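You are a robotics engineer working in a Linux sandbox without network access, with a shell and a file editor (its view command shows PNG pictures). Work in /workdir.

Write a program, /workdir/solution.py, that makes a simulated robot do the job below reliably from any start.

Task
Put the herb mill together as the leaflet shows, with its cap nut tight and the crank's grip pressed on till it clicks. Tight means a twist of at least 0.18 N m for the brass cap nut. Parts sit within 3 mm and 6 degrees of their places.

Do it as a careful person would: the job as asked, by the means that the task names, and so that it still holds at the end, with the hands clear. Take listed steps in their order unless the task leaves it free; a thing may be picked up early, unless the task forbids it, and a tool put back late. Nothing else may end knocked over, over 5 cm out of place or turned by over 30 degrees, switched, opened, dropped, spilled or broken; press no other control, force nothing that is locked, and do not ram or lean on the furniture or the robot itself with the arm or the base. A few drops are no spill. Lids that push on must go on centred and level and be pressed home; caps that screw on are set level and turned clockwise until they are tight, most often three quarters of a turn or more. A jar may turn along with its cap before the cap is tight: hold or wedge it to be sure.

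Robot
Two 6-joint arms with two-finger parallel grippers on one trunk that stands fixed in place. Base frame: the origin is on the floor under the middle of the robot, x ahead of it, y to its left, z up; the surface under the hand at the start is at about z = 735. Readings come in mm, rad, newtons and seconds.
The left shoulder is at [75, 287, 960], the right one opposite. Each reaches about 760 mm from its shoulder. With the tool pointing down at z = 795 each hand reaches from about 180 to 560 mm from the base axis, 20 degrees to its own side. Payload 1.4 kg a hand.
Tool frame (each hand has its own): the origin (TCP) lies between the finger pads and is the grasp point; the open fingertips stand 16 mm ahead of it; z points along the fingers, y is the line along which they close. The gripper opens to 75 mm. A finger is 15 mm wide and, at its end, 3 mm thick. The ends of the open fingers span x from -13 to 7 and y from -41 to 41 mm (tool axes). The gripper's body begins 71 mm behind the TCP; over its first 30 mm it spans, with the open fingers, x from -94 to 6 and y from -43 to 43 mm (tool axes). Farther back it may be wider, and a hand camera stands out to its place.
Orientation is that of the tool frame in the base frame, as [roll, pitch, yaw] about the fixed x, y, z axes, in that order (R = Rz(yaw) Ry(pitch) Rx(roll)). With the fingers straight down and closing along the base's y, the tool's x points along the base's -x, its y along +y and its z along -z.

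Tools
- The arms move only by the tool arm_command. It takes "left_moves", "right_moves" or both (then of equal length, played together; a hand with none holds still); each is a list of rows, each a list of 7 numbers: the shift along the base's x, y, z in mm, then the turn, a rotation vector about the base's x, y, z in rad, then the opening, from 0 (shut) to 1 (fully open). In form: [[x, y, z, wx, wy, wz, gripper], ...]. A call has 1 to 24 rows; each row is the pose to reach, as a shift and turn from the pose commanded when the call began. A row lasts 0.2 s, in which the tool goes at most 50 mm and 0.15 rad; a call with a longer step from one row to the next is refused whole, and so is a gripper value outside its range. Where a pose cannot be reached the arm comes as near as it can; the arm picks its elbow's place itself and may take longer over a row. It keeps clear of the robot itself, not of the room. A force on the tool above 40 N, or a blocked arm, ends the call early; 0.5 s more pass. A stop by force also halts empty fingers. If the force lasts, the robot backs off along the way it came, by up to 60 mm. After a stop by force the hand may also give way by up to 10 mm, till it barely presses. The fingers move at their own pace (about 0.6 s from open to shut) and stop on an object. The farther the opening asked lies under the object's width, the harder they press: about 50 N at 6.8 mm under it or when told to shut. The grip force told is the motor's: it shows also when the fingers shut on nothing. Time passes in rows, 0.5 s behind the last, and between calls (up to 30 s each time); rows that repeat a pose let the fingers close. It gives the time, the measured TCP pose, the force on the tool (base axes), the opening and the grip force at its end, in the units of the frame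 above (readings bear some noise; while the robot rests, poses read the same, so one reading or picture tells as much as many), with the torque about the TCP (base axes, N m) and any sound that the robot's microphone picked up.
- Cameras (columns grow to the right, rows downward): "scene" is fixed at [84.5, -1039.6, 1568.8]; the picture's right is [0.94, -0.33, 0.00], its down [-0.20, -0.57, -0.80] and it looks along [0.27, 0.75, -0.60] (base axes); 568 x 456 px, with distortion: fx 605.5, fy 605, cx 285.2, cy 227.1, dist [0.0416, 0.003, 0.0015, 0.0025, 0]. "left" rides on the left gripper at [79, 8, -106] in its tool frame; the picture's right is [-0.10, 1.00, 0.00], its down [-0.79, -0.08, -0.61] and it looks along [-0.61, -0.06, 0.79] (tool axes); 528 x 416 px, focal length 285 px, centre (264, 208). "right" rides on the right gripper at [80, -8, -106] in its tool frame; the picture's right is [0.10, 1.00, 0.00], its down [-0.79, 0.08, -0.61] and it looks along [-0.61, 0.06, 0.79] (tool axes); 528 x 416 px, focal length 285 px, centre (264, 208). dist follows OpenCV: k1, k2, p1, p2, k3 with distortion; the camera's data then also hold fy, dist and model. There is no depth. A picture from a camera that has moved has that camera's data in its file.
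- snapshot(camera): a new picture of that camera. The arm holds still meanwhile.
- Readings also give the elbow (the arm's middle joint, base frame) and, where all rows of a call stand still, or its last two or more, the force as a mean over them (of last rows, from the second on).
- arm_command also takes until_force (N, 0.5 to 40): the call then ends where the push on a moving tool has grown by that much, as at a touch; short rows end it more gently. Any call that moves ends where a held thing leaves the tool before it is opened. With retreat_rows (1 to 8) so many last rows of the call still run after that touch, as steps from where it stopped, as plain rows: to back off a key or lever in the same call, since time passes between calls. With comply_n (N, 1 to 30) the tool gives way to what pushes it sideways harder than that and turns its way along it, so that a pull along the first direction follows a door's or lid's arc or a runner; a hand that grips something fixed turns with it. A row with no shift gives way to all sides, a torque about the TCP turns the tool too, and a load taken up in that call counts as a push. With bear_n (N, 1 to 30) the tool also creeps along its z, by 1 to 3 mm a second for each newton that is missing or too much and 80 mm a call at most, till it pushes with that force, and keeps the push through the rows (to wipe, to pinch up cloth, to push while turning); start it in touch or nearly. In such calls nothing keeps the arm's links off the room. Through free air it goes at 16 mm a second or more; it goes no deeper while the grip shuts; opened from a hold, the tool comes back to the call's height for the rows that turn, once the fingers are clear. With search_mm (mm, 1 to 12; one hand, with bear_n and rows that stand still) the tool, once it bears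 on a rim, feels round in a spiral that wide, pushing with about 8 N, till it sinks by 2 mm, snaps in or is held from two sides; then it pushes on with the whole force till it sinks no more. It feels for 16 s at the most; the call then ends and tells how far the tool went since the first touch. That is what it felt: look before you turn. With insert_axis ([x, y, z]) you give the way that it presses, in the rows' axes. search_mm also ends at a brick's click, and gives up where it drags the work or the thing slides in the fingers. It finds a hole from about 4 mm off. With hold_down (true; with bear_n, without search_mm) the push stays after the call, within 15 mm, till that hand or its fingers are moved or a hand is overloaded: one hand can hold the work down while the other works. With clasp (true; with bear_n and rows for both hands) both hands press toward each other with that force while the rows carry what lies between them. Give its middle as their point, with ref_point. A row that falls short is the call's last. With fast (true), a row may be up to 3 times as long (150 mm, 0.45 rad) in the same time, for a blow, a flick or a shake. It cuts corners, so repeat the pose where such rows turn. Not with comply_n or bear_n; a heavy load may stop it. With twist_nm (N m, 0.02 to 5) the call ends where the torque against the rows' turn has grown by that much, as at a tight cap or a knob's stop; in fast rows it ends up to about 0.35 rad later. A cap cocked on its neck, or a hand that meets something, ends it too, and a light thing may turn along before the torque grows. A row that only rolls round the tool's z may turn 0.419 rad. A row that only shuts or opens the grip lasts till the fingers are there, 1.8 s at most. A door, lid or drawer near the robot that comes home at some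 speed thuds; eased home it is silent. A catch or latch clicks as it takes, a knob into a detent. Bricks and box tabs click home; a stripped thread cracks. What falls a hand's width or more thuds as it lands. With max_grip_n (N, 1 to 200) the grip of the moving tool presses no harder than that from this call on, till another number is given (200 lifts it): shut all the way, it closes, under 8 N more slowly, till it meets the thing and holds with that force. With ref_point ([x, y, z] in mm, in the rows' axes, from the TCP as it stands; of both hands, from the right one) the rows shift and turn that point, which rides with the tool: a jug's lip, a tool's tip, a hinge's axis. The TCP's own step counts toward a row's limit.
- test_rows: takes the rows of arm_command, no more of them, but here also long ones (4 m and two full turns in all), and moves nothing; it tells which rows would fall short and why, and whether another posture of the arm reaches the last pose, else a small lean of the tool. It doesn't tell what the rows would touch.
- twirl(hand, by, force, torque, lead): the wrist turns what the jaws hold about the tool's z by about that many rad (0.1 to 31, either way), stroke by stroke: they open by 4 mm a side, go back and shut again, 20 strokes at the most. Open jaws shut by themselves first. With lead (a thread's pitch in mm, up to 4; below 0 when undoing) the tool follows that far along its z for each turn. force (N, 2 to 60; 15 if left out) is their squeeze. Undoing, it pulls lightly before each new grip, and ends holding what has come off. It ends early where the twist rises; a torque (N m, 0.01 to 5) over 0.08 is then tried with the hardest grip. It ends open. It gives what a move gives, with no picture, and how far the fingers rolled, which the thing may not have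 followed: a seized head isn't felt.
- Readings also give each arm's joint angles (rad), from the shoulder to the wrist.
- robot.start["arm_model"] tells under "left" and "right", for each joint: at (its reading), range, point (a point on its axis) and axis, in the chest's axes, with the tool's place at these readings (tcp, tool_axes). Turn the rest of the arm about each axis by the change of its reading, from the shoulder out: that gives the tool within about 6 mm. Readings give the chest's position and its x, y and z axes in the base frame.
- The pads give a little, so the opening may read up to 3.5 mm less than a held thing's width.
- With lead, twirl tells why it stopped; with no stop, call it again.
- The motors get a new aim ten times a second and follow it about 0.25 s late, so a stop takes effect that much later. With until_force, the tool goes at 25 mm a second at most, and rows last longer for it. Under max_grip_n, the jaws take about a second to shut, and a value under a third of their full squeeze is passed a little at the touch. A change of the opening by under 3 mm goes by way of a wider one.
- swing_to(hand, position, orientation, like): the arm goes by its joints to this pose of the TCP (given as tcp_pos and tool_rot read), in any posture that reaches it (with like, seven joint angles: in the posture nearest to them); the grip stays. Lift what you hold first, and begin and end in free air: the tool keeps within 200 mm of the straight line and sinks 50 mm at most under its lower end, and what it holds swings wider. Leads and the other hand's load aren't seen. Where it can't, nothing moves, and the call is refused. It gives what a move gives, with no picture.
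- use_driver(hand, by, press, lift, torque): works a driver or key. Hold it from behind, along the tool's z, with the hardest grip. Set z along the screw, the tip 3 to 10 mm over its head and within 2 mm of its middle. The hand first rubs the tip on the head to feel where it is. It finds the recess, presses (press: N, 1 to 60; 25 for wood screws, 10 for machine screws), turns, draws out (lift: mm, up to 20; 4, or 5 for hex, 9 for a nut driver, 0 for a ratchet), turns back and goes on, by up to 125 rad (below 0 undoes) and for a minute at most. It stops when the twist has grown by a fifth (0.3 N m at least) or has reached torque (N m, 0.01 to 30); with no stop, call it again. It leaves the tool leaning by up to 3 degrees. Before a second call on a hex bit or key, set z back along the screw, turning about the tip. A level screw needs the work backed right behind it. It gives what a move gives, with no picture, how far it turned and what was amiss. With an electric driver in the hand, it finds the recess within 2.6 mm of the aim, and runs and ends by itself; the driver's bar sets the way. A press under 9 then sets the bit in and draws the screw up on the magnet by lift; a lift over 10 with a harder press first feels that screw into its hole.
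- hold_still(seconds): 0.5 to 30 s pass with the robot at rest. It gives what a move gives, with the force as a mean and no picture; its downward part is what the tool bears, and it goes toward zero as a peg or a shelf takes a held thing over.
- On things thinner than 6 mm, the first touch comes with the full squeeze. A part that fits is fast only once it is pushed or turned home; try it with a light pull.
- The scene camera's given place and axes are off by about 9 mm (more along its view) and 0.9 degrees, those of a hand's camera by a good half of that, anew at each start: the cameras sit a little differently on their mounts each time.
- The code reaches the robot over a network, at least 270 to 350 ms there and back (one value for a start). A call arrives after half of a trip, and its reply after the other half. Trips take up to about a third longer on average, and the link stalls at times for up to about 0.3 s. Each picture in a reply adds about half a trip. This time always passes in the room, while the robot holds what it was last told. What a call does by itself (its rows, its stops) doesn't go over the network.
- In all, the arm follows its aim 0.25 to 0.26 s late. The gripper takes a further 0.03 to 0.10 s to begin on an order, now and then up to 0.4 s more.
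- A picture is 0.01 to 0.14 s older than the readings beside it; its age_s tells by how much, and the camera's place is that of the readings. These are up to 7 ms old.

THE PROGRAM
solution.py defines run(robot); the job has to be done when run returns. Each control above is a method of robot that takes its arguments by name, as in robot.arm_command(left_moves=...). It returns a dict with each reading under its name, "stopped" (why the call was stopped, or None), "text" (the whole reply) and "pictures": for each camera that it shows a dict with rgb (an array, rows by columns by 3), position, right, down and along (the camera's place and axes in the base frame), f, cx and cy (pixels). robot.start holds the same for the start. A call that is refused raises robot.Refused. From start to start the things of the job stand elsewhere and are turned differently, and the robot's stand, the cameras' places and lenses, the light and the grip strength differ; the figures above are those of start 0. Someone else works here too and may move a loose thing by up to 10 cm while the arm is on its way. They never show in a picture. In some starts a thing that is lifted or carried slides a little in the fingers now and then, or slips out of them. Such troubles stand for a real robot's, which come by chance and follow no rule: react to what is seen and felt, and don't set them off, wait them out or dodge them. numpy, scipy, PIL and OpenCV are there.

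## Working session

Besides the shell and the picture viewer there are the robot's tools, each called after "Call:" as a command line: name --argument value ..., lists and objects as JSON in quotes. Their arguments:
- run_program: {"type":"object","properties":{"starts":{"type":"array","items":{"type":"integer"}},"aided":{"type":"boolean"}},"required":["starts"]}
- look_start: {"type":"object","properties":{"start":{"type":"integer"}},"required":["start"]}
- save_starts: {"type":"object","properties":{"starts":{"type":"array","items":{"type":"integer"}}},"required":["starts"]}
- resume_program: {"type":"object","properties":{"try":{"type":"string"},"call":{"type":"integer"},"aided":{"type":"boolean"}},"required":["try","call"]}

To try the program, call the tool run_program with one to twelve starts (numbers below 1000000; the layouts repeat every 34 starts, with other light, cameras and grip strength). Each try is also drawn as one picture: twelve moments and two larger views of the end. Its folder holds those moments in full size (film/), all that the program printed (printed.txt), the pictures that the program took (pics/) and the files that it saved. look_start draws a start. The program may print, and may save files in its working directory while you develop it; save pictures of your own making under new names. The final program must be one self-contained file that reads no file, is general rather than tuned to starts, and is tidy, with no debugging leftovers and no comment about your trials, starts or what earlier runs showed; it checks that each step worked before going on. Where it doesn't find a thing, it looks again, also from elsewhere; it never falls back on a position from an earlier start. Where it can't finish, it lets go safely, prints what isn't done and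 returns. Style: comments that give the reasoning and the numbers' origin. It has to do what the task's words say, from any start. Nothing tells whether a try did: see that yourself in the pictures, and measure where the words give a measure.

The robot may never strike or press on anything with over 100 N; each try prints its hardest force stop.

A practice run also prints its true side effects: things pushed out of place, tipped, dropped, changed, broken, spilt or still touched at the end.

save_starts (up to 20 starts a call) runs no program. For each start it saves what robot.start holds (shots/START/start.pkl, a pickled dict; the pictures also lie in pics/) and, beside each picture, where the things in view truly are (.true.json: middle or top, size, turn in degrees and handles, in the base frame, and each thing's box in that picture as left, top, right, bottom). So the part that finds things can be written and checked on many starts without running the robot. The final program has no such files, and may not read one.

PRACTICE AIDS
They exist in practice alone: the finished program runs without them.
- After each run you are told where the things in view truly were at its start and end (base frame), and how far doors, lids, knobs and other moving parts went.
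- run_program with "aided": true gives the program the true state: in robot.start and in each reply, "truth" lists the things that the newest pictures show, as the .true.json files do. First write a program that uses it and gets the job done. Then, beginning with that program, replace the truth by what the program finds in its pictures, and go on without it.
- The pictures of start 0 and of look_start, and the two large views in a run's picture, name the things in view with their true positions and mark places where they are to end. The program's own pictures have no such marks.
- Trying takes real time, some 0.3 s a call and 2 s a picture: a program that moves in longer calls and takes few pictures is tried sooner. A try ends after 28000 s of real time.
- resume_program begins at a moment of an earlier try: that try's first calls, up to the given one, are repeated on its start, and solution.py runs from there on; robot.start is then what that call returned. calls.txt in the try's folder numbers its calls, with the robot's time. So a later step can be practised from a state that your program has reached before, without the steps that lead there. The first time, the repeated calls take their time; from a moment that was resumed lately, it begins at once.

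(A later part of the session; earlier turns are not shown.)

```bash
cd /workdir && ls && wc -l src/*.py e16.py solution.py && free -m && nproc
```

```text
aims.py
cal.pkl
cal2.pkl
cal3.pkl
dev_head.py
dfit.py
dl.py
dv.py
e1.py
e10.py
e10f.py
e11.py
e12.py
e13.py
e14.py
e15.py
e16.py
e17.py
e2.py
e3.py
e4.py
e5.py
e6.py
e7.py
e8.py
e9.py
e_head.py
e_setup.py
ed.py
f1.py
f2.py
kin.py
last.sh
lib0.py
log.sh
m2.py
m3.py
m4.py
m5.py
m_mill.py
mk.py
mos.py
pics
q1.py
q2.py
q3.py
q4.py
q5.py
q6.py
q7.py
q8.py
refit.py
runs
sh.py
shots
solution.py
src
start0
t1.py
t2.py
t3.py
t4.py
tab.py
v
z1.py
z2.py
   110 src/a_geom.py
   164 src/b_shape.py
   259 src/c_arm.py
   130 src/d_parts.py
   165 src/e_view.py
    91 src/f_calib.py
   144 src/g_room.py
   115 src/h_plan.py
   180 src/i_hands.py
   240 src/j_stack.py
   177 src/k_nut.py
    73 src/m_job.py
    54 e16.py
  1945 solution.py
  3847 total
               total        used        free      shared  buff/cache   available
Mem:            3984         269        3802          13          75        3715
Swap:              0           0           0
2
```

```bash
cd /workdir && cat e16.py && cat src/m_job.py && cat src/k_nut.py
```

```text
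D6=np.array([1,1,1,57.3,57.3,57.3])
def tpose(t,P): return at(*t['centre'],t['yaw'])@pose(-P.middle)
def setup(robot):
    W=Job(robot); T=robot.truth
    for a in W.arms: a.resync(); a.follow(park_of(a),40)
    t=T['mill body']; mill=Thing(MILL,tpose(t,MILL),spread(0.5,0.7,0.1+t['tilt'],0.5))
    for a in W.arms:
        s=np.sign(a.base[1]); find_mount(W.look(a))
        c=mill.middle; az=heading(c-a.base)
        C=np.array([(az+y,p,d) for y in range(-75,76,15) for p in range(-10,46,5) for d in (230,280,330)])
        P=tool_at([0,0,0],C[:,0],C[:,1]); ray=unit([-np.sin(0.28),0,np.cos(0.28)])
        P=shifted(P,c-apply(P,a.mount[:3,3])-C[:,2:]*(P[:,:3,:3]@ray)); J=inverse(a.base,P)
        ok=(a.slack(J)>0.12)&(P[:,2,3]>900)&(P[:,0,3]<560)&(s*P[:,1,3]>-110)&(P[:,1,3]<350)&(apply(P,a.mount[:3,3])[:,2]>920)
        J=J[ok]; got=[np.median(J,0)]; Wt=np.array([2,1,1,1,1.5,1])
        for k in range(5): got.append(J[np.min([norm((J-g)*Wt) for g in got],0).argmax()])
        got=got[1:]
        while got:
            got.sort(key=lambda j:-norm(j-a.joints)); j=got.pop()
            mid=(j+a.joints)/2; Tm=forward(a.base,mid); up=inverse(a.base,shifted(Tm,[0,0,max(0,930-Tm[2,3])]))
            a.follow([mid if np.isnan(up).any() else up,j],40); v=W.look(a)
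            sg=unit(mill.middle-v.eye); first=sum(x.arm is a for x in mill.sightings)<3
            tries=sorted([v.slide(MILL.shape,nudged(mill.pose,np.r_[sg*d,sg*r]),55 if first else 20) for d in ((-25,-12,0,12,25) if first else (0,)) for r in ((-.09,-.06,-.03,0,.03,.06,.09) if first else (0,))],key=lambda x:-x[0])
            f=max([v.fit(MILL.shape,X,spread(30,30,10,10),(5,5,4,4,3,3,2,2,1.5,1.5)) for _,X in tries[:3]],key=lambda f:f.share)
            if f.share>0.66: mill.saw(f); res=adjust(W.arms,[mill],2)
        a.follow(inverse(a.base,tool_at([300,s*200,1020],0,10)),40); W.look(a); a.follow(park_of(a),40)
    say('cal',len(mill.sightings),res)
    W.things[MILL]=mill; b=T.get('mill work board') or dict(centre=[440,0],yaw=-90); W.things[BOARD]=Thing(BOARD,at(*b['centre'][:2],735,b['yaw']+90))
    for P in PARTS: W.things[P]=Thing(P,tpose(T[P.name],P))
    return W

def aided_find(self,part):
    t=TAP.truth[part.name]; T=tpose(t,part)
    if t['tilt']>60:
        raise Trouble('lying')
    if (t['tilt']>1 and tilt_of(self.things[part].pose)<0.1) or norm((apply(self.things[part].pose,part.middle)-t['centre'])[:2])>6: self.things[part]=Thing(part,self.room.rested(part,T))
Hands.find=aided_find
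def aided_lost(self,part):
    a=min(self.arms,key=lambda a:norm(a.tool[:3,3]-self.things[part].middle))
    self.go(a,raised(a,a.joints,50),(part,)); self.look(a); t=TAP.truth[part.name]; say('LOST',t)
    T=tpose(t,part); self.things[part]=Thing(part,T if t['tilt']<1 else self.room.rested(part,T))
Hands.lost=aided_lost
def run(robot):
    robot=Tap(robot)
    try:
        if STATE: W=Job(robot); robot.restore(W,STATE)
        else: W=setup(robot); W.mounted=[]
        if MILL not in W.mounted: robot.keep('cal',W); W.place_mill()
        for part in PARTS:
            if part in W.mounted: continue
            robot.keep(part.name,W)
            W.persist(part,{CRANK:W.put_crank,NUT:W.put_nut,GRIP:W.put_grip,BOX:W.put_box}.get(part,lambda:W.put_on(part)))
        for a in W.arms: W.park(a)
    except Exception: say(traceback.format_exc()[-700:])
    robot.save()
# ---------------------------------------------------------------------------
# The job.
# ---------------------------------------------------------------------------

class Job(Fitter):
    def crowd(self, T):
        """The loose parts within 30 mm of the mill's base if it stood at T."""
        return [part for part in PARTS if part not in self.mounted
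                and np.abs(apply(inv(T) @ self.things[part].pose, part.shape.cloud)[:, :2]).max(1).min() < 100]

    def choose_station(self):
        """Where the mill is put together. Within 395 mm of its base the left hand can turn the nut
        with its fingers down. Turned by -160 degrees, the mill has its opening toward that
        hand, and its crank toward the right one."""
        places = at(*np.array(list(itertools.product(range(335, 461, 10), range(0, 221, 10)))).T, BOARD_TOP, -160)
        reach = norm((places[:, :3, 3] - BASES["left"])[:, :2])
        base = np.array(list(itertools.product(span(-80, 80, 8), span(-80, 80, 8), [0])))
        lane = np.array(list(itertools.product(span(-45, 45, 8), span(-200, -80, 8), [0])))
        level = self.room.ground(apply(places, 0.6 * base)).min(1) == BOARD_TOP
        level &= self.room.ground(apply(places, np.vstack([base, lane]))).max(1) == BOARD_TOP
        cost = np.abs(reach - 370) / 15 + np.maximum(reach - 395, 0) + np.abs(places[:, 1, 3] - 90) / 40
        return places[np.where(level, cost + [3 * len(self.crowd(T)) for T in places], np.inf).argmin()]

    def move(self, part, goals):
        self.set_down(*self.fetch(part, goals, overlap(part)))

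    def place_mill(self):
        station = self.room.reserved = self.choose_station()
        say("station", station[:3, 3], [p.name for p in self.crowd(station)])
        for part in self.crowd(station):
            self.persist(part, lambda: self.move(part, stops_for(self.room, part)))
        self.persist(MILL, lambda: self.move(MILL, [station]))
        arm = self.arms[0]
        self.park(self.arms[1])
        arm.grip = 1.0
        self.go(arm, inverse(arm.base, tool_at(station[:3, 3] + 170 * UP, heading(station[:3, 3] - arm.base))))
        self.relocate(arm, MILL, 45, 15)
        say("mill", self.things[MILL].pose[:3, 3], yaw_of(self.things[MILL].pose), TAP.truth["mill body"])
        self.mounted = [MILL]


    def withdraw(self, arm):
        """Gets a hand clear after a mishap. A part that it still holds is put on the board."""
        if arm.adrift:
            arm.resync()
        part = arm.held
        if part and arm.opening < arm.width / 2 + 0.5:
            self.things[part].pose, arm.held, arm.load = arm.tool @ arm.hold, None, 0.0
        if arm.held:
            if norm((self.things[part].pose - self.things[MILL].pose)[:2, 3]) < 90 and part in STEPS:
                arm.line(shifted(arm.tool, max(0, STEPS[part].hover - self.height_of(arm)) * UP), 5, free=False)
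            self.put_aside(arm)
        elif norm(arm.joints - park_of(arm)) > 0.15:
            arm.set_grip(min(75, arm.opening + 10))
            arm.follow(np.nan_to_num(raised(arm, arm.joints, 25) - arm.joints) + arm.joints, 8, free=False)

    def persist(self, part, action):
        """Runs a step, and after a mishap clears up and runs it again."""
        for _ in range(6):
            try:
                return action()
            except Trouble as mishap:
                say("TROUBLE", mishap)
                trouble = mishap
                if part in self.mounted:
                    self.mounted.remove(part)
                for arm in self.arms:
                    try:
                        self.withdraw(arm)
                    except Slip:
                        self.withdraw(arm)
                self.lost(part)
        raise trouble
# ---------------------------------------------------------------------------
# The last steps: crank, nut, grip and box.
# ---------------------------------------------------------------------------

class Fitter(Stack):
    def on_shaft(self, arm, grasp, yaws, height):
        """Joint angles for a grasp on the shaft's top; yaws count from the mill's."""
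        mill = self.things[MILL].pose
        top = apply(self.things[CONE].pose, (NUT.seat - CONE.seat) * UP)
        axis = shifted(mill, (top - apply(mill, NUT.seat * UP)) * [1, 1, 0])
        return inverse(arm.base, axis @ at(z=height + 0 * np.asarray(yaws), yaw=yaws) @ grasp)

    def square_up(self):
        """Turns the shaft so that its square is in line with the mill. Fingers that shut on the
        square turn it parallel to themselves unless it stands over 28 degrees askew; then
        they stay 9.5 mm apart instead of 7, and it is within 22 degrees of a line 40 degrees on."""
        arm = self.arms[0]
        self.park(self.arms[1])
        grasp, yaws, height = tool_at((0, 0, 16.3)), np.arange(0, 360, 90), CRANK.seat + 3
        yaw = yaws[np.nanargmin(np.abs(self.on_shaft(arm, grasp, yaws + 20, height)[:, 5]))]
        arm.grip = 28 / 75
        self.go(arm, self.on_shaft(arm, grasp, yaw, 190))
        for turn in (0, 40, 0, 0, 40, 0):
            self.measure([arm])
            arm.poise(forward(arm.base, self.on_shaft(arm, grasp, yaw + turn, height)), PADS, 8)
            self.measure([arm])
            arm.touch_down(forward(arm.base, self.on_shaft(arm, grasp, yaw + turn, height)), PADS)
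            arm.set_grip(0, max_grip_n=200)
            say("square", turn, arm.opening)
            parallel = 5.5 < arm.opening < 8.2
            if parallel and turn:
                arm.follow(self.on_shaft(arm, grasp, span(yaw + turn, yaw, 8)[1:], height + 0.5), 20, free=False)
            arm.set_grip(28)
            if parallel and not turn:
                cone, off = self.things[CONE], yaw_of(inv(self.things[CONE].pose) @ arm.tool @ inv(grasp))
                cone.pose = cone.pose @ turned(2, off - yaw)
                return arm.line(shifted(arm.tool, 30 * UP), 10)
        raise Trouble("the shaft's square can't be turned into line")

    def put_crank(self):
        self.square_up()
        arm, goal = self.bring(CRANK)
        arms = self.approach(arm, goal)
        self.thread(arms, goal)
        off = yaw_of(inv(self.things[MILL].pose) @ self.things[CRANK].pose)
        arm.follow(self.on_shaft(arm, inv(arm.hold), span(off, 0.01, 8)[1:], CRANK.seat), 12, free=False)
        self.things[CONE].pose = self.things[CONE].pose @ turned(2, -off)
        self.leave(arms)

    def plan_strokes(self, worker, grasp):
        """The other hand's pose with its fingers to both sides of the crank's end, and the yaws
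        between which the nut's hand can then turn."""
        holder = self.arms[worker is self.arms[0]]
        yaws = np.arange(0, 360, 10)
        postures = self.on_shaft(worker, grasp, yaws, NUT.seat + 4)
        free = (worker.slack(postures) > 0.05) & (worker.slack(self.on_shaft(worker, grasp, yaws, STEPS[NUT].hover)) > 0.02)
        # The lower corner of the fingertips lies beside the crank as it droops.
        cages = self.place_of(CRANK) @ tool_at((45, 0, -8.5), 180, np.arange(60, 91, 5)) @ at(-5.1, 0, -16.3)
        best = (4, None)
        for cage in cages[holder.slack(inverse(holder.base, np.array([cages, cages @ at(z=-45)]))).min(0) > 0.04]:
            clear = free.copy()
            clear[free] = apart(arm_spheres(worker, postures[free], 40), arm_spheres(holder, inverse(holder.base, cage), 36)) > 5
            runs = np.cumprod([np.roll(clear, -n) for n in range(15)], 0).sum(0) - 1
            scores = runs - np.abs(np.nan_to_num(postures[(np.arange(36) + runs // 2) % 36, 5])) / 4
            last = scores.argmax()
            best = max(best, (scores[last], (cage, yaws[last] + 10 * runs[last], yaws[last])), key=lambda found: found[0])
        if best[1] is None:
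            raise Trouble("no hand can hold the crank while the nut is turned")
        return best[1]

    def put_nut(self):
        allowed = np.array([[[k == 0 and grip.lean == 0 for grip in NUT.grips]] for k in range(2)])
        worker, _ = self.bring(NUT, allowed)
        grasp = next(grip.tool for grip in NUT.grips if grip.lean == 0)
        _, first, last = self.plan_strokes(worker, grasp)
        yaw = first - yaw_of(worker.hold @ grasp) * 0 + yaw_of(inv(self.things[CONE].pose) @ self.things[MILL].pose)
        worker.hold = worker.hold @ turned(2, -yaw_of(grasp @ worker.hold))

        def goal(height):
            return self.place_of(NUT, yaw, height)
        self.thread(self.approach(worker, goal), goal)
        TAP.keep("nut on", self)
        self.tighten(worker, grasp, first, last)

    def tighten(self, worker, grasp, first, last):
        holder = self.arms[worker is self.arms[0]]
        cage = self.plan_strokes(worker, grasp)[0]
        holder.grip = 36 / 75
        worker.ease()
        self.go(holder, inverse(holder.base, cage @ at(z=-45)))
        holder.line(cage @ at(z=-5), 8)
        holder.line(cage, 4)
        worker.held = None
        self.mounted.append(NUT)
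        height, stalls = STEPS[NUT].floor, 0
        for count in range(45):
            holder.set_grip(0, max_grip_n=200)
            worker.set_grip(0, max_grip_n=200)
            done = worker.follow(self.on_shaft(worker, grasp, span(first, last, 8)[1:], height - 0.5), 48, free=False, twist_nm=0.3)
            now = last + (yaw_of(inv(self.things[MILL].pose) @ worker.tool @ inv(grasp)) - last + 20) % 360 - 20
            self.look(worker)
            say("stroke", count, int(first - now), worker.reply[worker.hand + "_moment"][2], worker.opening, holder.opening, true_miss(NUT), true_miss(CRANK))
            TAP.keep(f"stroke {count}", self)
            worker.set_grip(40)
            holder.set_grip(36)
            if worker.adrift:
                worker.resync()
            stalls = stalls + 1 if first - now < 35 else 0
            if stalls == 2:
                break
            height = max(NUT.seat, height - (first - now) / 360 * 1.25)
            worker.follow(self.on_shaft(worker, grasp, span(now, first, 8)[1:], height), 48)
            self.measure([worker], NUT)
            say("   back", self.miss_of(NUT), self.miss_of(CRANK), gap(forward(worker.base, self.on_shaft(worker, grasp, first, height)), worker.tool)[:3])
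        for again in range(2):
            worker.follow(self.on_shaft(worker, grasp, span(now + 1, first, 8)[1:], height), 48)
            holder.set_grip(0, max_grip_n=200)
            worker.set_grip(0, max_grip_n=200)
            for k in range(1, 9 + 4 * again):
                worker.follow(self.on_shaft(worker, grasp, first - 6 * k, height), 10, free=False)
                self.look(worker) if k % 2 == 0 else 0
                say("slow", 6 * k, worker.reply[worker.hand + "_moment"][2], int(1000 * (worker.aim - worker.motor)[5]), worker.opening, holder.force, true_miss(NUT), true_miss(CRANK))
            now = first - 6 * k
            worker.set_grip(40)
            holder.set_grip(36)
        worker.line(shifted(worker.tool, 30 * UP), 10)
        holder.line(holder.tool @ at(z=-45), 10)
        if not self.is_seated([worker], NUT):
            raise Trouble("the cap nut does not go down")

    def put_grip(self):
        arm, goal = self.bring(GRIP)
        arms = self.approach(arm, goal)
        self.thread(arms, goal)
        for depth in (12, 20, 28):
            arm.line(goal(GRIP.seat - depth) @ inv(arm.hold), 3, free=False)
            say("press", depth, arm.force, true_miss(GRIP))
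            if any("snap" in f"{key}{value}" for key, value in arm.reply.items() if key == "heard"):
                break
        self.leave(arms)

    def put_box(self):
        def goal(height, out=86):
            return self.place_of(BOX, 0, height) @ at(y=-out)
        arm, _ = self.fetch(BOX, [goal(BOX.seat, 55)], 25, np.arange(2)[:, None, None] == 0)
        arms = self.approach(arm, goal)
        point, target = self.line_up(arms, goal, STEPS[BOX].gate, nose=np.array([0, 82, 0]))
        arm.dip(point, target[2], free=False)
        self.measure(arms); say("before", self.miss_of(BOX), true_miss(BOX))
        arm.line(goal(BOX.seat + 0.5, 70) @ inv(arm.hold), 2, free=False)
        self.measure(arms); say("entered", self.miss_of(BOX), true_miss(BOX))
        arm.line(goal(BOX.seat + 0.5, 55) @ inv(arm.hold), 3, free=False)
        self.let_go(arm, 35)
        TAP.keep("box in", self)
        self.push_box(arm)

    def push_box(self, arm):
        yaw, lean, roll = np.array(list(itertools.product(range(0, 181, 30), range(0, 51, 10), range(-40, 41, 10)))).T
        tips = tool_at((0, -28, 20), yaw, lean, roll) @ at(1.7, 0, -16.3)
        box, kept = self.things[BOX], self.things[BOX].pose
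        box.pose = self.place_of(BOX, 0)
        cost = pose_costs(self.room, arm, [box.pose @ at(y=-70) @ tips, box.pose @ tips], 0, self.mounted + [BOX]) + (lean + np.abs(roll)) / 40
        box.pose, tip = kept, tips[cost.argmin()]
        say("push", cost.min(), yaw[cost.argmin()], lean[cost.argmin()], roll[cost.argmin()])
        arm.grip = 0
        self.go(arm, inverse(arm.base, self.place_of(BOX, 0) @ at(y=-70) @ tip))
        for over in (4, 8):
            arm.line(self.place_of(BOX, 0) @ at(y=3 + over) @ tip, 4, free=False)
            self.look(arm); say("pushed", arm.force, true_miss(BOX), TAP.truth["mill body"]["centre"])
            arm.line(self.place_of(BOX, 0) @ at(y=-15) @ tip, 6)
        self.mounted.append(BOX)
        box.pose = self.place_of(BOX, 0)
        arm.grip = 1.0
        self.go(arm, inverse(arm.base, shifted(self.place_of(BOX, 0) @ at(y=-60) @ tip, 60 * UP)))
        self.is_seated([arm], BOX)
```

Call:
run_program --starts '[0,21,5,7,1,2,4,6]' --aided true

```text
start 0: the program ran to its end; ended at 1039 s after 485 calls; force stops 0; side effects: none; picture: runs/039_start0/film.png
truly, at the start (base frame, mm): mill body middle [507.0, -101.0, 785.0], turned -160.0 degrees; brass screen middle [413.0, 41.0, 751.0], turned -24.0 degrees; ring burr middle [534.0, 104.0, 756.0], turned 50.0 degrees; cone burr middle [194.0, 78.0, 790.0], turned 3.0 degrees; red hopper middle [259.0, 294.0, 769.0], turned -44.0 degrees; hopper lid middle [542.0, -257.0, 753.0], turned 173.0 degrees; white spacer middle [331.0, -44.0, 751.0], turned 172.0 degrees; crank middle [206.0, -70.0, 754.0], turned 106.0 degrees; catch box middle [418.0, -307.0, 763.0], turned 161.0 degrees; brass cap nut middle [232.0, -379.0, 754.0], turned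 -122.0 degrees; crank grip middle [203.0, -295.0, 753.0], turned 56.0 degrees; mill work board middle [368.0, -54.0, 745.0], turned -90.0 degrees
truly, at the end (base frame, mm): mill body middle [337.0, 79.0, 786.0], turned -159.0 degrees; ring burr middle [337.0, 80.0, 820.0], turned 20.0 degrees; cone burr middle [337.0, 79.0, 871.0], turned -69.0 degrees; red hopper middle [337.0, 80.0, 848.0], turned 52.0 degrees; hopper lid middle [337.0, 80.0, 879.0], turned 168.0 degrees; white spacer middle [337.0, 79.0, 899.0], turned -4.0 degrees; crank middle [205.0, -70.0, 753.0], turned 105.0 degrees; catch box middle [418.0, -307.0, 763.0], turned 161.0 degrees; brass cap nut middle [232.0, -379.0, 754.0], turned -122.0 degrees; crank grip middle [203.0, -295.0, 753.0], turned 56.0 degrees; mill work board middle [368.0, -54.0, 745.0], turned -90.0 degrees
truly, parts that move: door lever turns from 0 (shut) to 40 (open) degrees: -0 at the start, -0 to -0 on the way, -0 at the end

start 21: the program ran to its end; ended at 2945 s after 1268 calls; force stops 0; side effects: none; picture: runs/039_start21/film.png
truly, at the start (base frame, mm): mill body middle [414.0, -121.0, 786.0], turned -5.0 degrees; brass screen middle [285.0, 280.0, 751.0], turned -94.0 degrees; ring burr middle [279.0, 59.0, 759.0], turned 160.0 degrees; cone burr middle [251.0, -42.0, 799.0], turned -48.0 degrees; red hopper middle [475.0, 62.0, 769.0], turned -25.0 degrees; hopper lid middle [424.0, -266.0, 756.0], turned -90.0 degrees; white spacer middle [472.0, 202.0, 751.0], turned 47.0 degrees; crank middle [306.0, -362.0, 757.0], turned -11.0 degrees; catch box middle [248.0, -247.0, 763.0], turned -162.0 degrees; brass cap nut middle [327.0, -464.0, 754.0], turned -45.0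 degrees; crank grip middle [535.0, -299.0, 753.0], turned 156.0 degrees; mill work board middle [349.0, -96.0, 745.0], turned -90.0 degrees
truly, at the end (base frame, mm): mill body middle [411.0, 157.0, 786.0], turned -164.0 degrees; ring burr middle [411.0, 157.0, 820.0], turned 16.0 degrees; red hopper middle [430.0, 39.0, 769.0], turned 2.0 degrees; hopper lid middle [308.0, 113.0, 788.0], turned 37.0 degrees; crank middle [316.0, 61.0, 784.0], turned -42.0 degrees; catch box middle [247.0, -248.0, 763.0], turned -162.0 degrees; brass cap nut middle [297.0, 74.0, 808.0], turned 66.0 degrees; crank grip middle [332.0, 33.0, 766.0], turned 124.0 degrees
truly, parts that move: door lever turns from 0 (shut) to 40 (open) degrees: -0 at the start, -0 to -0 on the way, -0 at the end

start 5: the program ran to its end; ended at 2274 s after 987 calls; force stops 0; side effects: mill spacer on the floor; mill crank on the floor; mill hopper is still touched; mill lid is still touched; picture: runs/039_start5/film.png
truly, at the start (base frame, mm): mill body middle [545.0, -46.0, 785.0], turned 7.0 degrees; brass screen middle [376.0, 97.0, 751.0], turned 8.0 degrees; ring burr middle [321.0, 245.0, 759.0], turned 132.0 degrees; cone burr middle [482.0, 322.0, 799.0], turned -16.0 degrees; red hopper middle [582.0, 214.0, 766.0], turned 115.0 degrees; hopper lid middle [486.0, -204.0, 756.0], turned -90.0 degrees; white spacer middle [310.0, 33.0, 751.0], turned 113.0 degrees; crank middle [337.0, -309.0, 762.0], turned -46.0 degrees; catch box middle [281.0, -91.0, 763.0], turned -71.0 degrees; brass cap nut middle [586.0, -321.0, 745.0], turned 149.0 degrees; crank grip middle [464.0, -374.0, 762.0], turned 105.0 degrees; mill work board middle [411.0, -34.0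, 745.0], turned -90.0 degrees
truly, at the end (base frame, mm): mill body middle [359.0, 90.0, 786.0], turned -156.0 degrees; brass screen middle [359.0, 90.0, 809.0], turned -5.0 degrees; ring burr middle [359.0, 89.0, 820.0], turned -155.0 degrees; cone burr middle [199.0, 195.0, 741.0], turned -169.0 degrees; red hopper middle [202.0, 166.0, 765.0], turned 0.0 degrees; catch box middle [282.0, -91.0, 763.0], turned -71.0 degrees; brass cap nut middle [281.0, 252.0, 758.0], turned -20.0 degrees; crank grip middle [464.0, -374.0, 762.0], turned 105.0 degrees

start 7: the program ran to its end; ended at 2569 s after 1032 calls; force stops 0; side effects: none; picture: runs/039_start7/film.png
truly, at the start (base frame, mm): mill body middle [470.0, -112.0, 786.0], turned -151.0 degrees; brass screen middle [430.0, 285.0, 751.0], turned -169.0 degrees; ring burr middle [253.0, 243.0, 759.0], turned -24.0 degrees; cone burr middle [511.0, 163.0, 799.0], turned 139.0 degrees; red hopper middle [387.0, 82.0, 769.0], turned -92.0 degrees; hopper lid middle [394.0, -279.0, 756.0], turned -77.0 degrees; white spacer middle [345.0, 2.0, 751.0], turned -89.0 degrees; crank middle [282.0, -456.0, 757.0], turned -51.0 degrees; catch box middle [222.0, -209.0, 763.0], turned -166.0 degrees; brass cap nut middle [397.0, -447.0, 754.0], turned -153.0 degrees; crank grip middle [276.0, -360.0, 762.0], turned 98.0 degrees; mill work board middle [362.0, -93.0, 745.0], turned -90.0 degrees; mill leaflet middle [734.0, -96.0, 868.0], turned -106.0 degrees
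truly, at the end (base frame, mm): mill body middle [337.0, 58.0, 786.0], turned -158.0 degrees; ring burr middle [337.0, 58.0, 820.0], turned 20.0 degrees; cone burr middle [337.0, 58.0, 872.0], turned 111.0 degrees; red hopper middle [337.0, 58.0, 848.0], turned 20.0 degrees; hopper lid middle [337.0, 59.0, 879.0], turned 10.0 degrees; white spacer middle [337.0, 59.0, 899.0], turned 70.0 degrees; crank middle [303.0, 46.0, 913.0], turned -159.0 degrees; catch box middle [222.0, -210.0, 763.0], turned -166.0 degrees; brass cap nut middle [397.0, -447.0, 754.0], turned -153.0 degrees; crank grip middle [276.0, -360.0, 762.0], turned 98.0 degrees; mill work board middle [362.0, -93.0, 745.0], turned -90.0 degrees

start 1: the program ran to its end; ended at 2284 s after 951 calls; force stops 0; side effects: none; picture: runs/039_start1/film.png
truly, at the start (base frame, mm): mill body middle [417.0, -62.0, 786.0], turned -90.0 degrees; brass screen middle [368.0, 291.0, 751.0], turned 164.0 degrees; ring burr middle [507.0, 258.0, 759.0], turned -79.0 degrees; cone burr middle [255.0, 193.0, 799.0], turned 154.0 degrees; red hopper middle [525.0, 115.0, 766.0], turned 107.0 degrees; hopper lid middle [504.0, -218.0, 756.0], turned 119.0 degrees; white spacer middle [220.0, 109.0, 751.0], turned 142.0 degrees; crank middle [248.0, -399.0, 757.0], turned 11.0 degrees; catch box middle [465.0, -360.0, 763.0], turned -68.0 degrees; brass cap nut middle [554.0, -44.0, 745.0], turned -3.0 degrees; crank grip middle [220.0, -132.0, 762.0], turned -159.0 degrees; mill work board middle [357.0, -62.0, 745.0], turned -90.0 degrees
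truly, at the end (base frame, mm): mill body middle [338.0, 33.0, 786.0], turned -159.0 degrees; ring burr middle [338.0, 33.0, 820.0], turned 18.0 degrees; cone burr middle [337.0, 33.0, 872.0], turned 110.0 degrees; red hopper middle [337.0, 33.0, 848.0], turned 78.0 degrees; hopper lid middle [337.0, 33.0, 879.0], turned -164.0 degrees; white spacer middle [337.0, 33.0, 899.0], turned -52.0 degrees; crank middle [303.0, 21.0, 913.0], turned -161.0 degrees; catch box middle [465.0, -360.0, 763.0], turned -68.0 degrees; brass cap nut middle [554.0, -44.0, 745.0], turned -3.0 degrees; crank grip middle [220.0, -132.0, 762.0], turned -159.0 degrees; mill work board middle [356.0, -62.0, 745.0], turned -90.0 degrees; mill leaflet middle [748.0, -12.0, 868.0], turned -88.0 degrees
truly, parts that move: door lever turns from 0 (shut) to 40 (open) degrees: -0 at the start, -0 to -0 on the way, -0 at the end

start 2: the program ran to its end; ended at 3080 s after 1257 calls; force stops 0; side effects: none; picture: runs/039_start2/film.png
truly, at the start (base frame, mm): mill body middle [604.0, -102.0, 786.0], turned 4.0 degrees; brass screen middle [396.0, 89.0, 751.0], turned 61.0 degrees; ring burr middle [556.0, 362.0, 759.0], turned -133.0 degrees; cone burr middle [475.0, 338.0, 799.0], turned 8.0 degrees; red hopper middle [622.0, 101.0, 769.0], turned 3.0 degrees; hopper lid middle [620.0, -238.0, 756.0], turned 1.0 degrees; white spacer middle [540.0, 73.0, 751.0], turned -99.0 degrees; crank middle [408.0, -74.0, 757.0], turned 64.0 degrees; catch box middle [498.0, -237.0, 763.0], turned 95.0 degrees; brass cap nut middle [394.0, -375.0, 754.0], turned 60.0 degrees; crank grip middle [525.0, -328.0, 762.0], turned 159.0 degrees; mill work board middle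 [498.0, -27.0, 745.0], turned -89.0 degrees
truly, at the end (base frame, mm): mill body middle [420.0, 157.0, 786.0], turned -158.0 degrees; ring burr middle [421.0, 158.0, 820.0], turned 20.0 degrees; cone burr middle [421.0, 157.0, 872.0], turned 111.0 degrees; red hopper middle [421.0, 158.0, 848.0], turned -98.0 degrees; hopper lid middle [421.0, 157.0, 879.0], turned 70.0 degrees; white spacer middle [421.0, 157.0, 899.0], turned 138.0 degrees; crank middle [408.0, 190.0, 914.0], turned 110.0 degrees; catch box middle [498.0, -237.0, 763.0], turned 95.0 degrees; brass cap nut middle [394.0, -374.0, 754.0], turned 60.0 degrees; crank grip middle [525.0, -327.0, 762.0], turned 159.0 degrees; mill work board middle [498.0, -27.0, 745.0], turned -89.0 degrees
truly, parts that move: door lever turns from 0 (shut) to 40 (open) degrees: -0 at the start, -0 to -0 on the way, -0 at the end

start 4: the program ran to its end; ended at 2591 s after 1072 calls; force stops 0; side effects: none; picture: runs/039_start4/film.png
truly, at the start (base frame, mm): mill body middle [433.0, -20.0, 786.0], turned -92.0 degrees; brass screen middle [565.0, 12.0, 751.0], turned -102.0 degrees; ring burr middle [337.0, 145.0, 759.0], turned 169.0 degrees; cone burr middle [464.0, 336.0, 799.0], turned -45.0 degrees; red hopper middle [532.0, 175.0, 769.0], turned -54.0 degrees; hopper lid middle [629.0, -345.0, 754.0], turned -7.0 degrees; white spacer middle [647.0, 184.0, 742.0], turned -69.0 degrees; crank middle [391.0, -393.0, 757.0], turned -46.0 degrees; catch box middle [327.0, -220.0, 763.0], turned -168.0 degrees; brass cap nut middle [638.0, -96.0, 745.0], turned -126.0 degrees; crank grip middle [328.0, -83.0, 762.0], turned -168.0 degrees; mill work board middle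 [461.0, -34.0, 745.0], turned -90.0 degrees
truly, at the end (base frame, mm): mill body middle [382.0, 96.0, 786.0], turned -160.0 degrees; ring burr middle [381.0, 96.0, 820.0], turned -163.0 degrees; cone burr middle [381.0, 95.0, 872.0], turned -121.0 degrees; red hopper middle [381.0, 96.0, 848.0], turned -12.0 degrees; hopper lid middle [381.0, 95.0, 879.0], turned 8.0 degrees; white spacer middle [381.0, 95.0, 899.0], turned -142.0 degrees; crank middle [362.0, 65.0, 914.0], turned -118.0 degrees; catch box middle [327.0, -220.0, 763.0], turned -168.0 degrees; brass cap nut middle [638.0, -96.0, 745.0], turned -126.0 degrees; crank grip middle [327.0, -83.0, 762.0], turned -168.0 degrees; mill work board middle [460.0, -34.0, 745.0], turned -90.0 degrees
truly, parts that move: door lever turns from 0 (shut) to 40 (open) degrees: -0 at the start, -0 to -0 on the way, -0 at the end

start 6: the program ran to its end; ended at 1344 s after 611 calls; force stops 0; side effects: mill nut on the floor; picture: runs/039_start6/film.png
truly, at the start (base frame, mm): mill body middle [509.0, 9.0, 784.0], turned -72.0 degrees; brass screen middle [300.0, -128.0, 751.0], turned -48.0 degrees; ring burr middle [407.0, 162.0, 759.0], turned 70.0 degrees; cone burr middle [263.0, 318.0, 799.0], turned -105.0 degrees; red hopper middle [448.0, 282.0, 769.0], turned -155.0 degrees; hopper lid middle [469.0, -147.0, 756.0], turned 79.0 degrees; white spacer middle [292.0, 397.0, 751.0], turned -24.0 degrees; crank middle [329.0, -341.0, 757.0], turned -16.0 degrees; catch box middle [232.0, 0.0, 763.0], turned -60.0 degrees; brass cap nut middle [383.0, -3.0, 754.0], turned -167.0 degrees; crank grip middle [462.0, -307.0, 762.0], turned -162.0 degrees; mill work board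 middle [358.0, 15.0, 745.0], turned -91.0 degrees
truly, at the end (base frame, mm): mill body middle [374.0, 106.0, 786.0], turned -159.0 degrees; red hopper middle [386.0, -2.0, 791.0], turned 90.0 degrees; hopper lid middle [380.0, -23.0, 764.0], turned -22.0 degrees; white spacer middle [365.0, -118.0, 751.0], turned -85.0 degrees; crank middle [284.0, -132.0, 754.0], turned -165.0 degrees; catch box middle [232.0, 0.0, 763.0], turned -60.0 degrees; brass cap nut middle [764.0, -1419.0, 14.0], turned -63.0 degrees; crank grip middle [462.0, -307.0, 762.0], turned -163.0 degrees; mill work board middle [358.0, 15.0, 745.0], turned -92.0 degrees; mill leaflet middle [728.0, 16.0, 868.0], turned -84.0 degrees
truly, parts that move: door lever turns from 0 (shut) to 40 (open) degrees: -0 at the start, -0 to -0 on the way, -0 at the end
```

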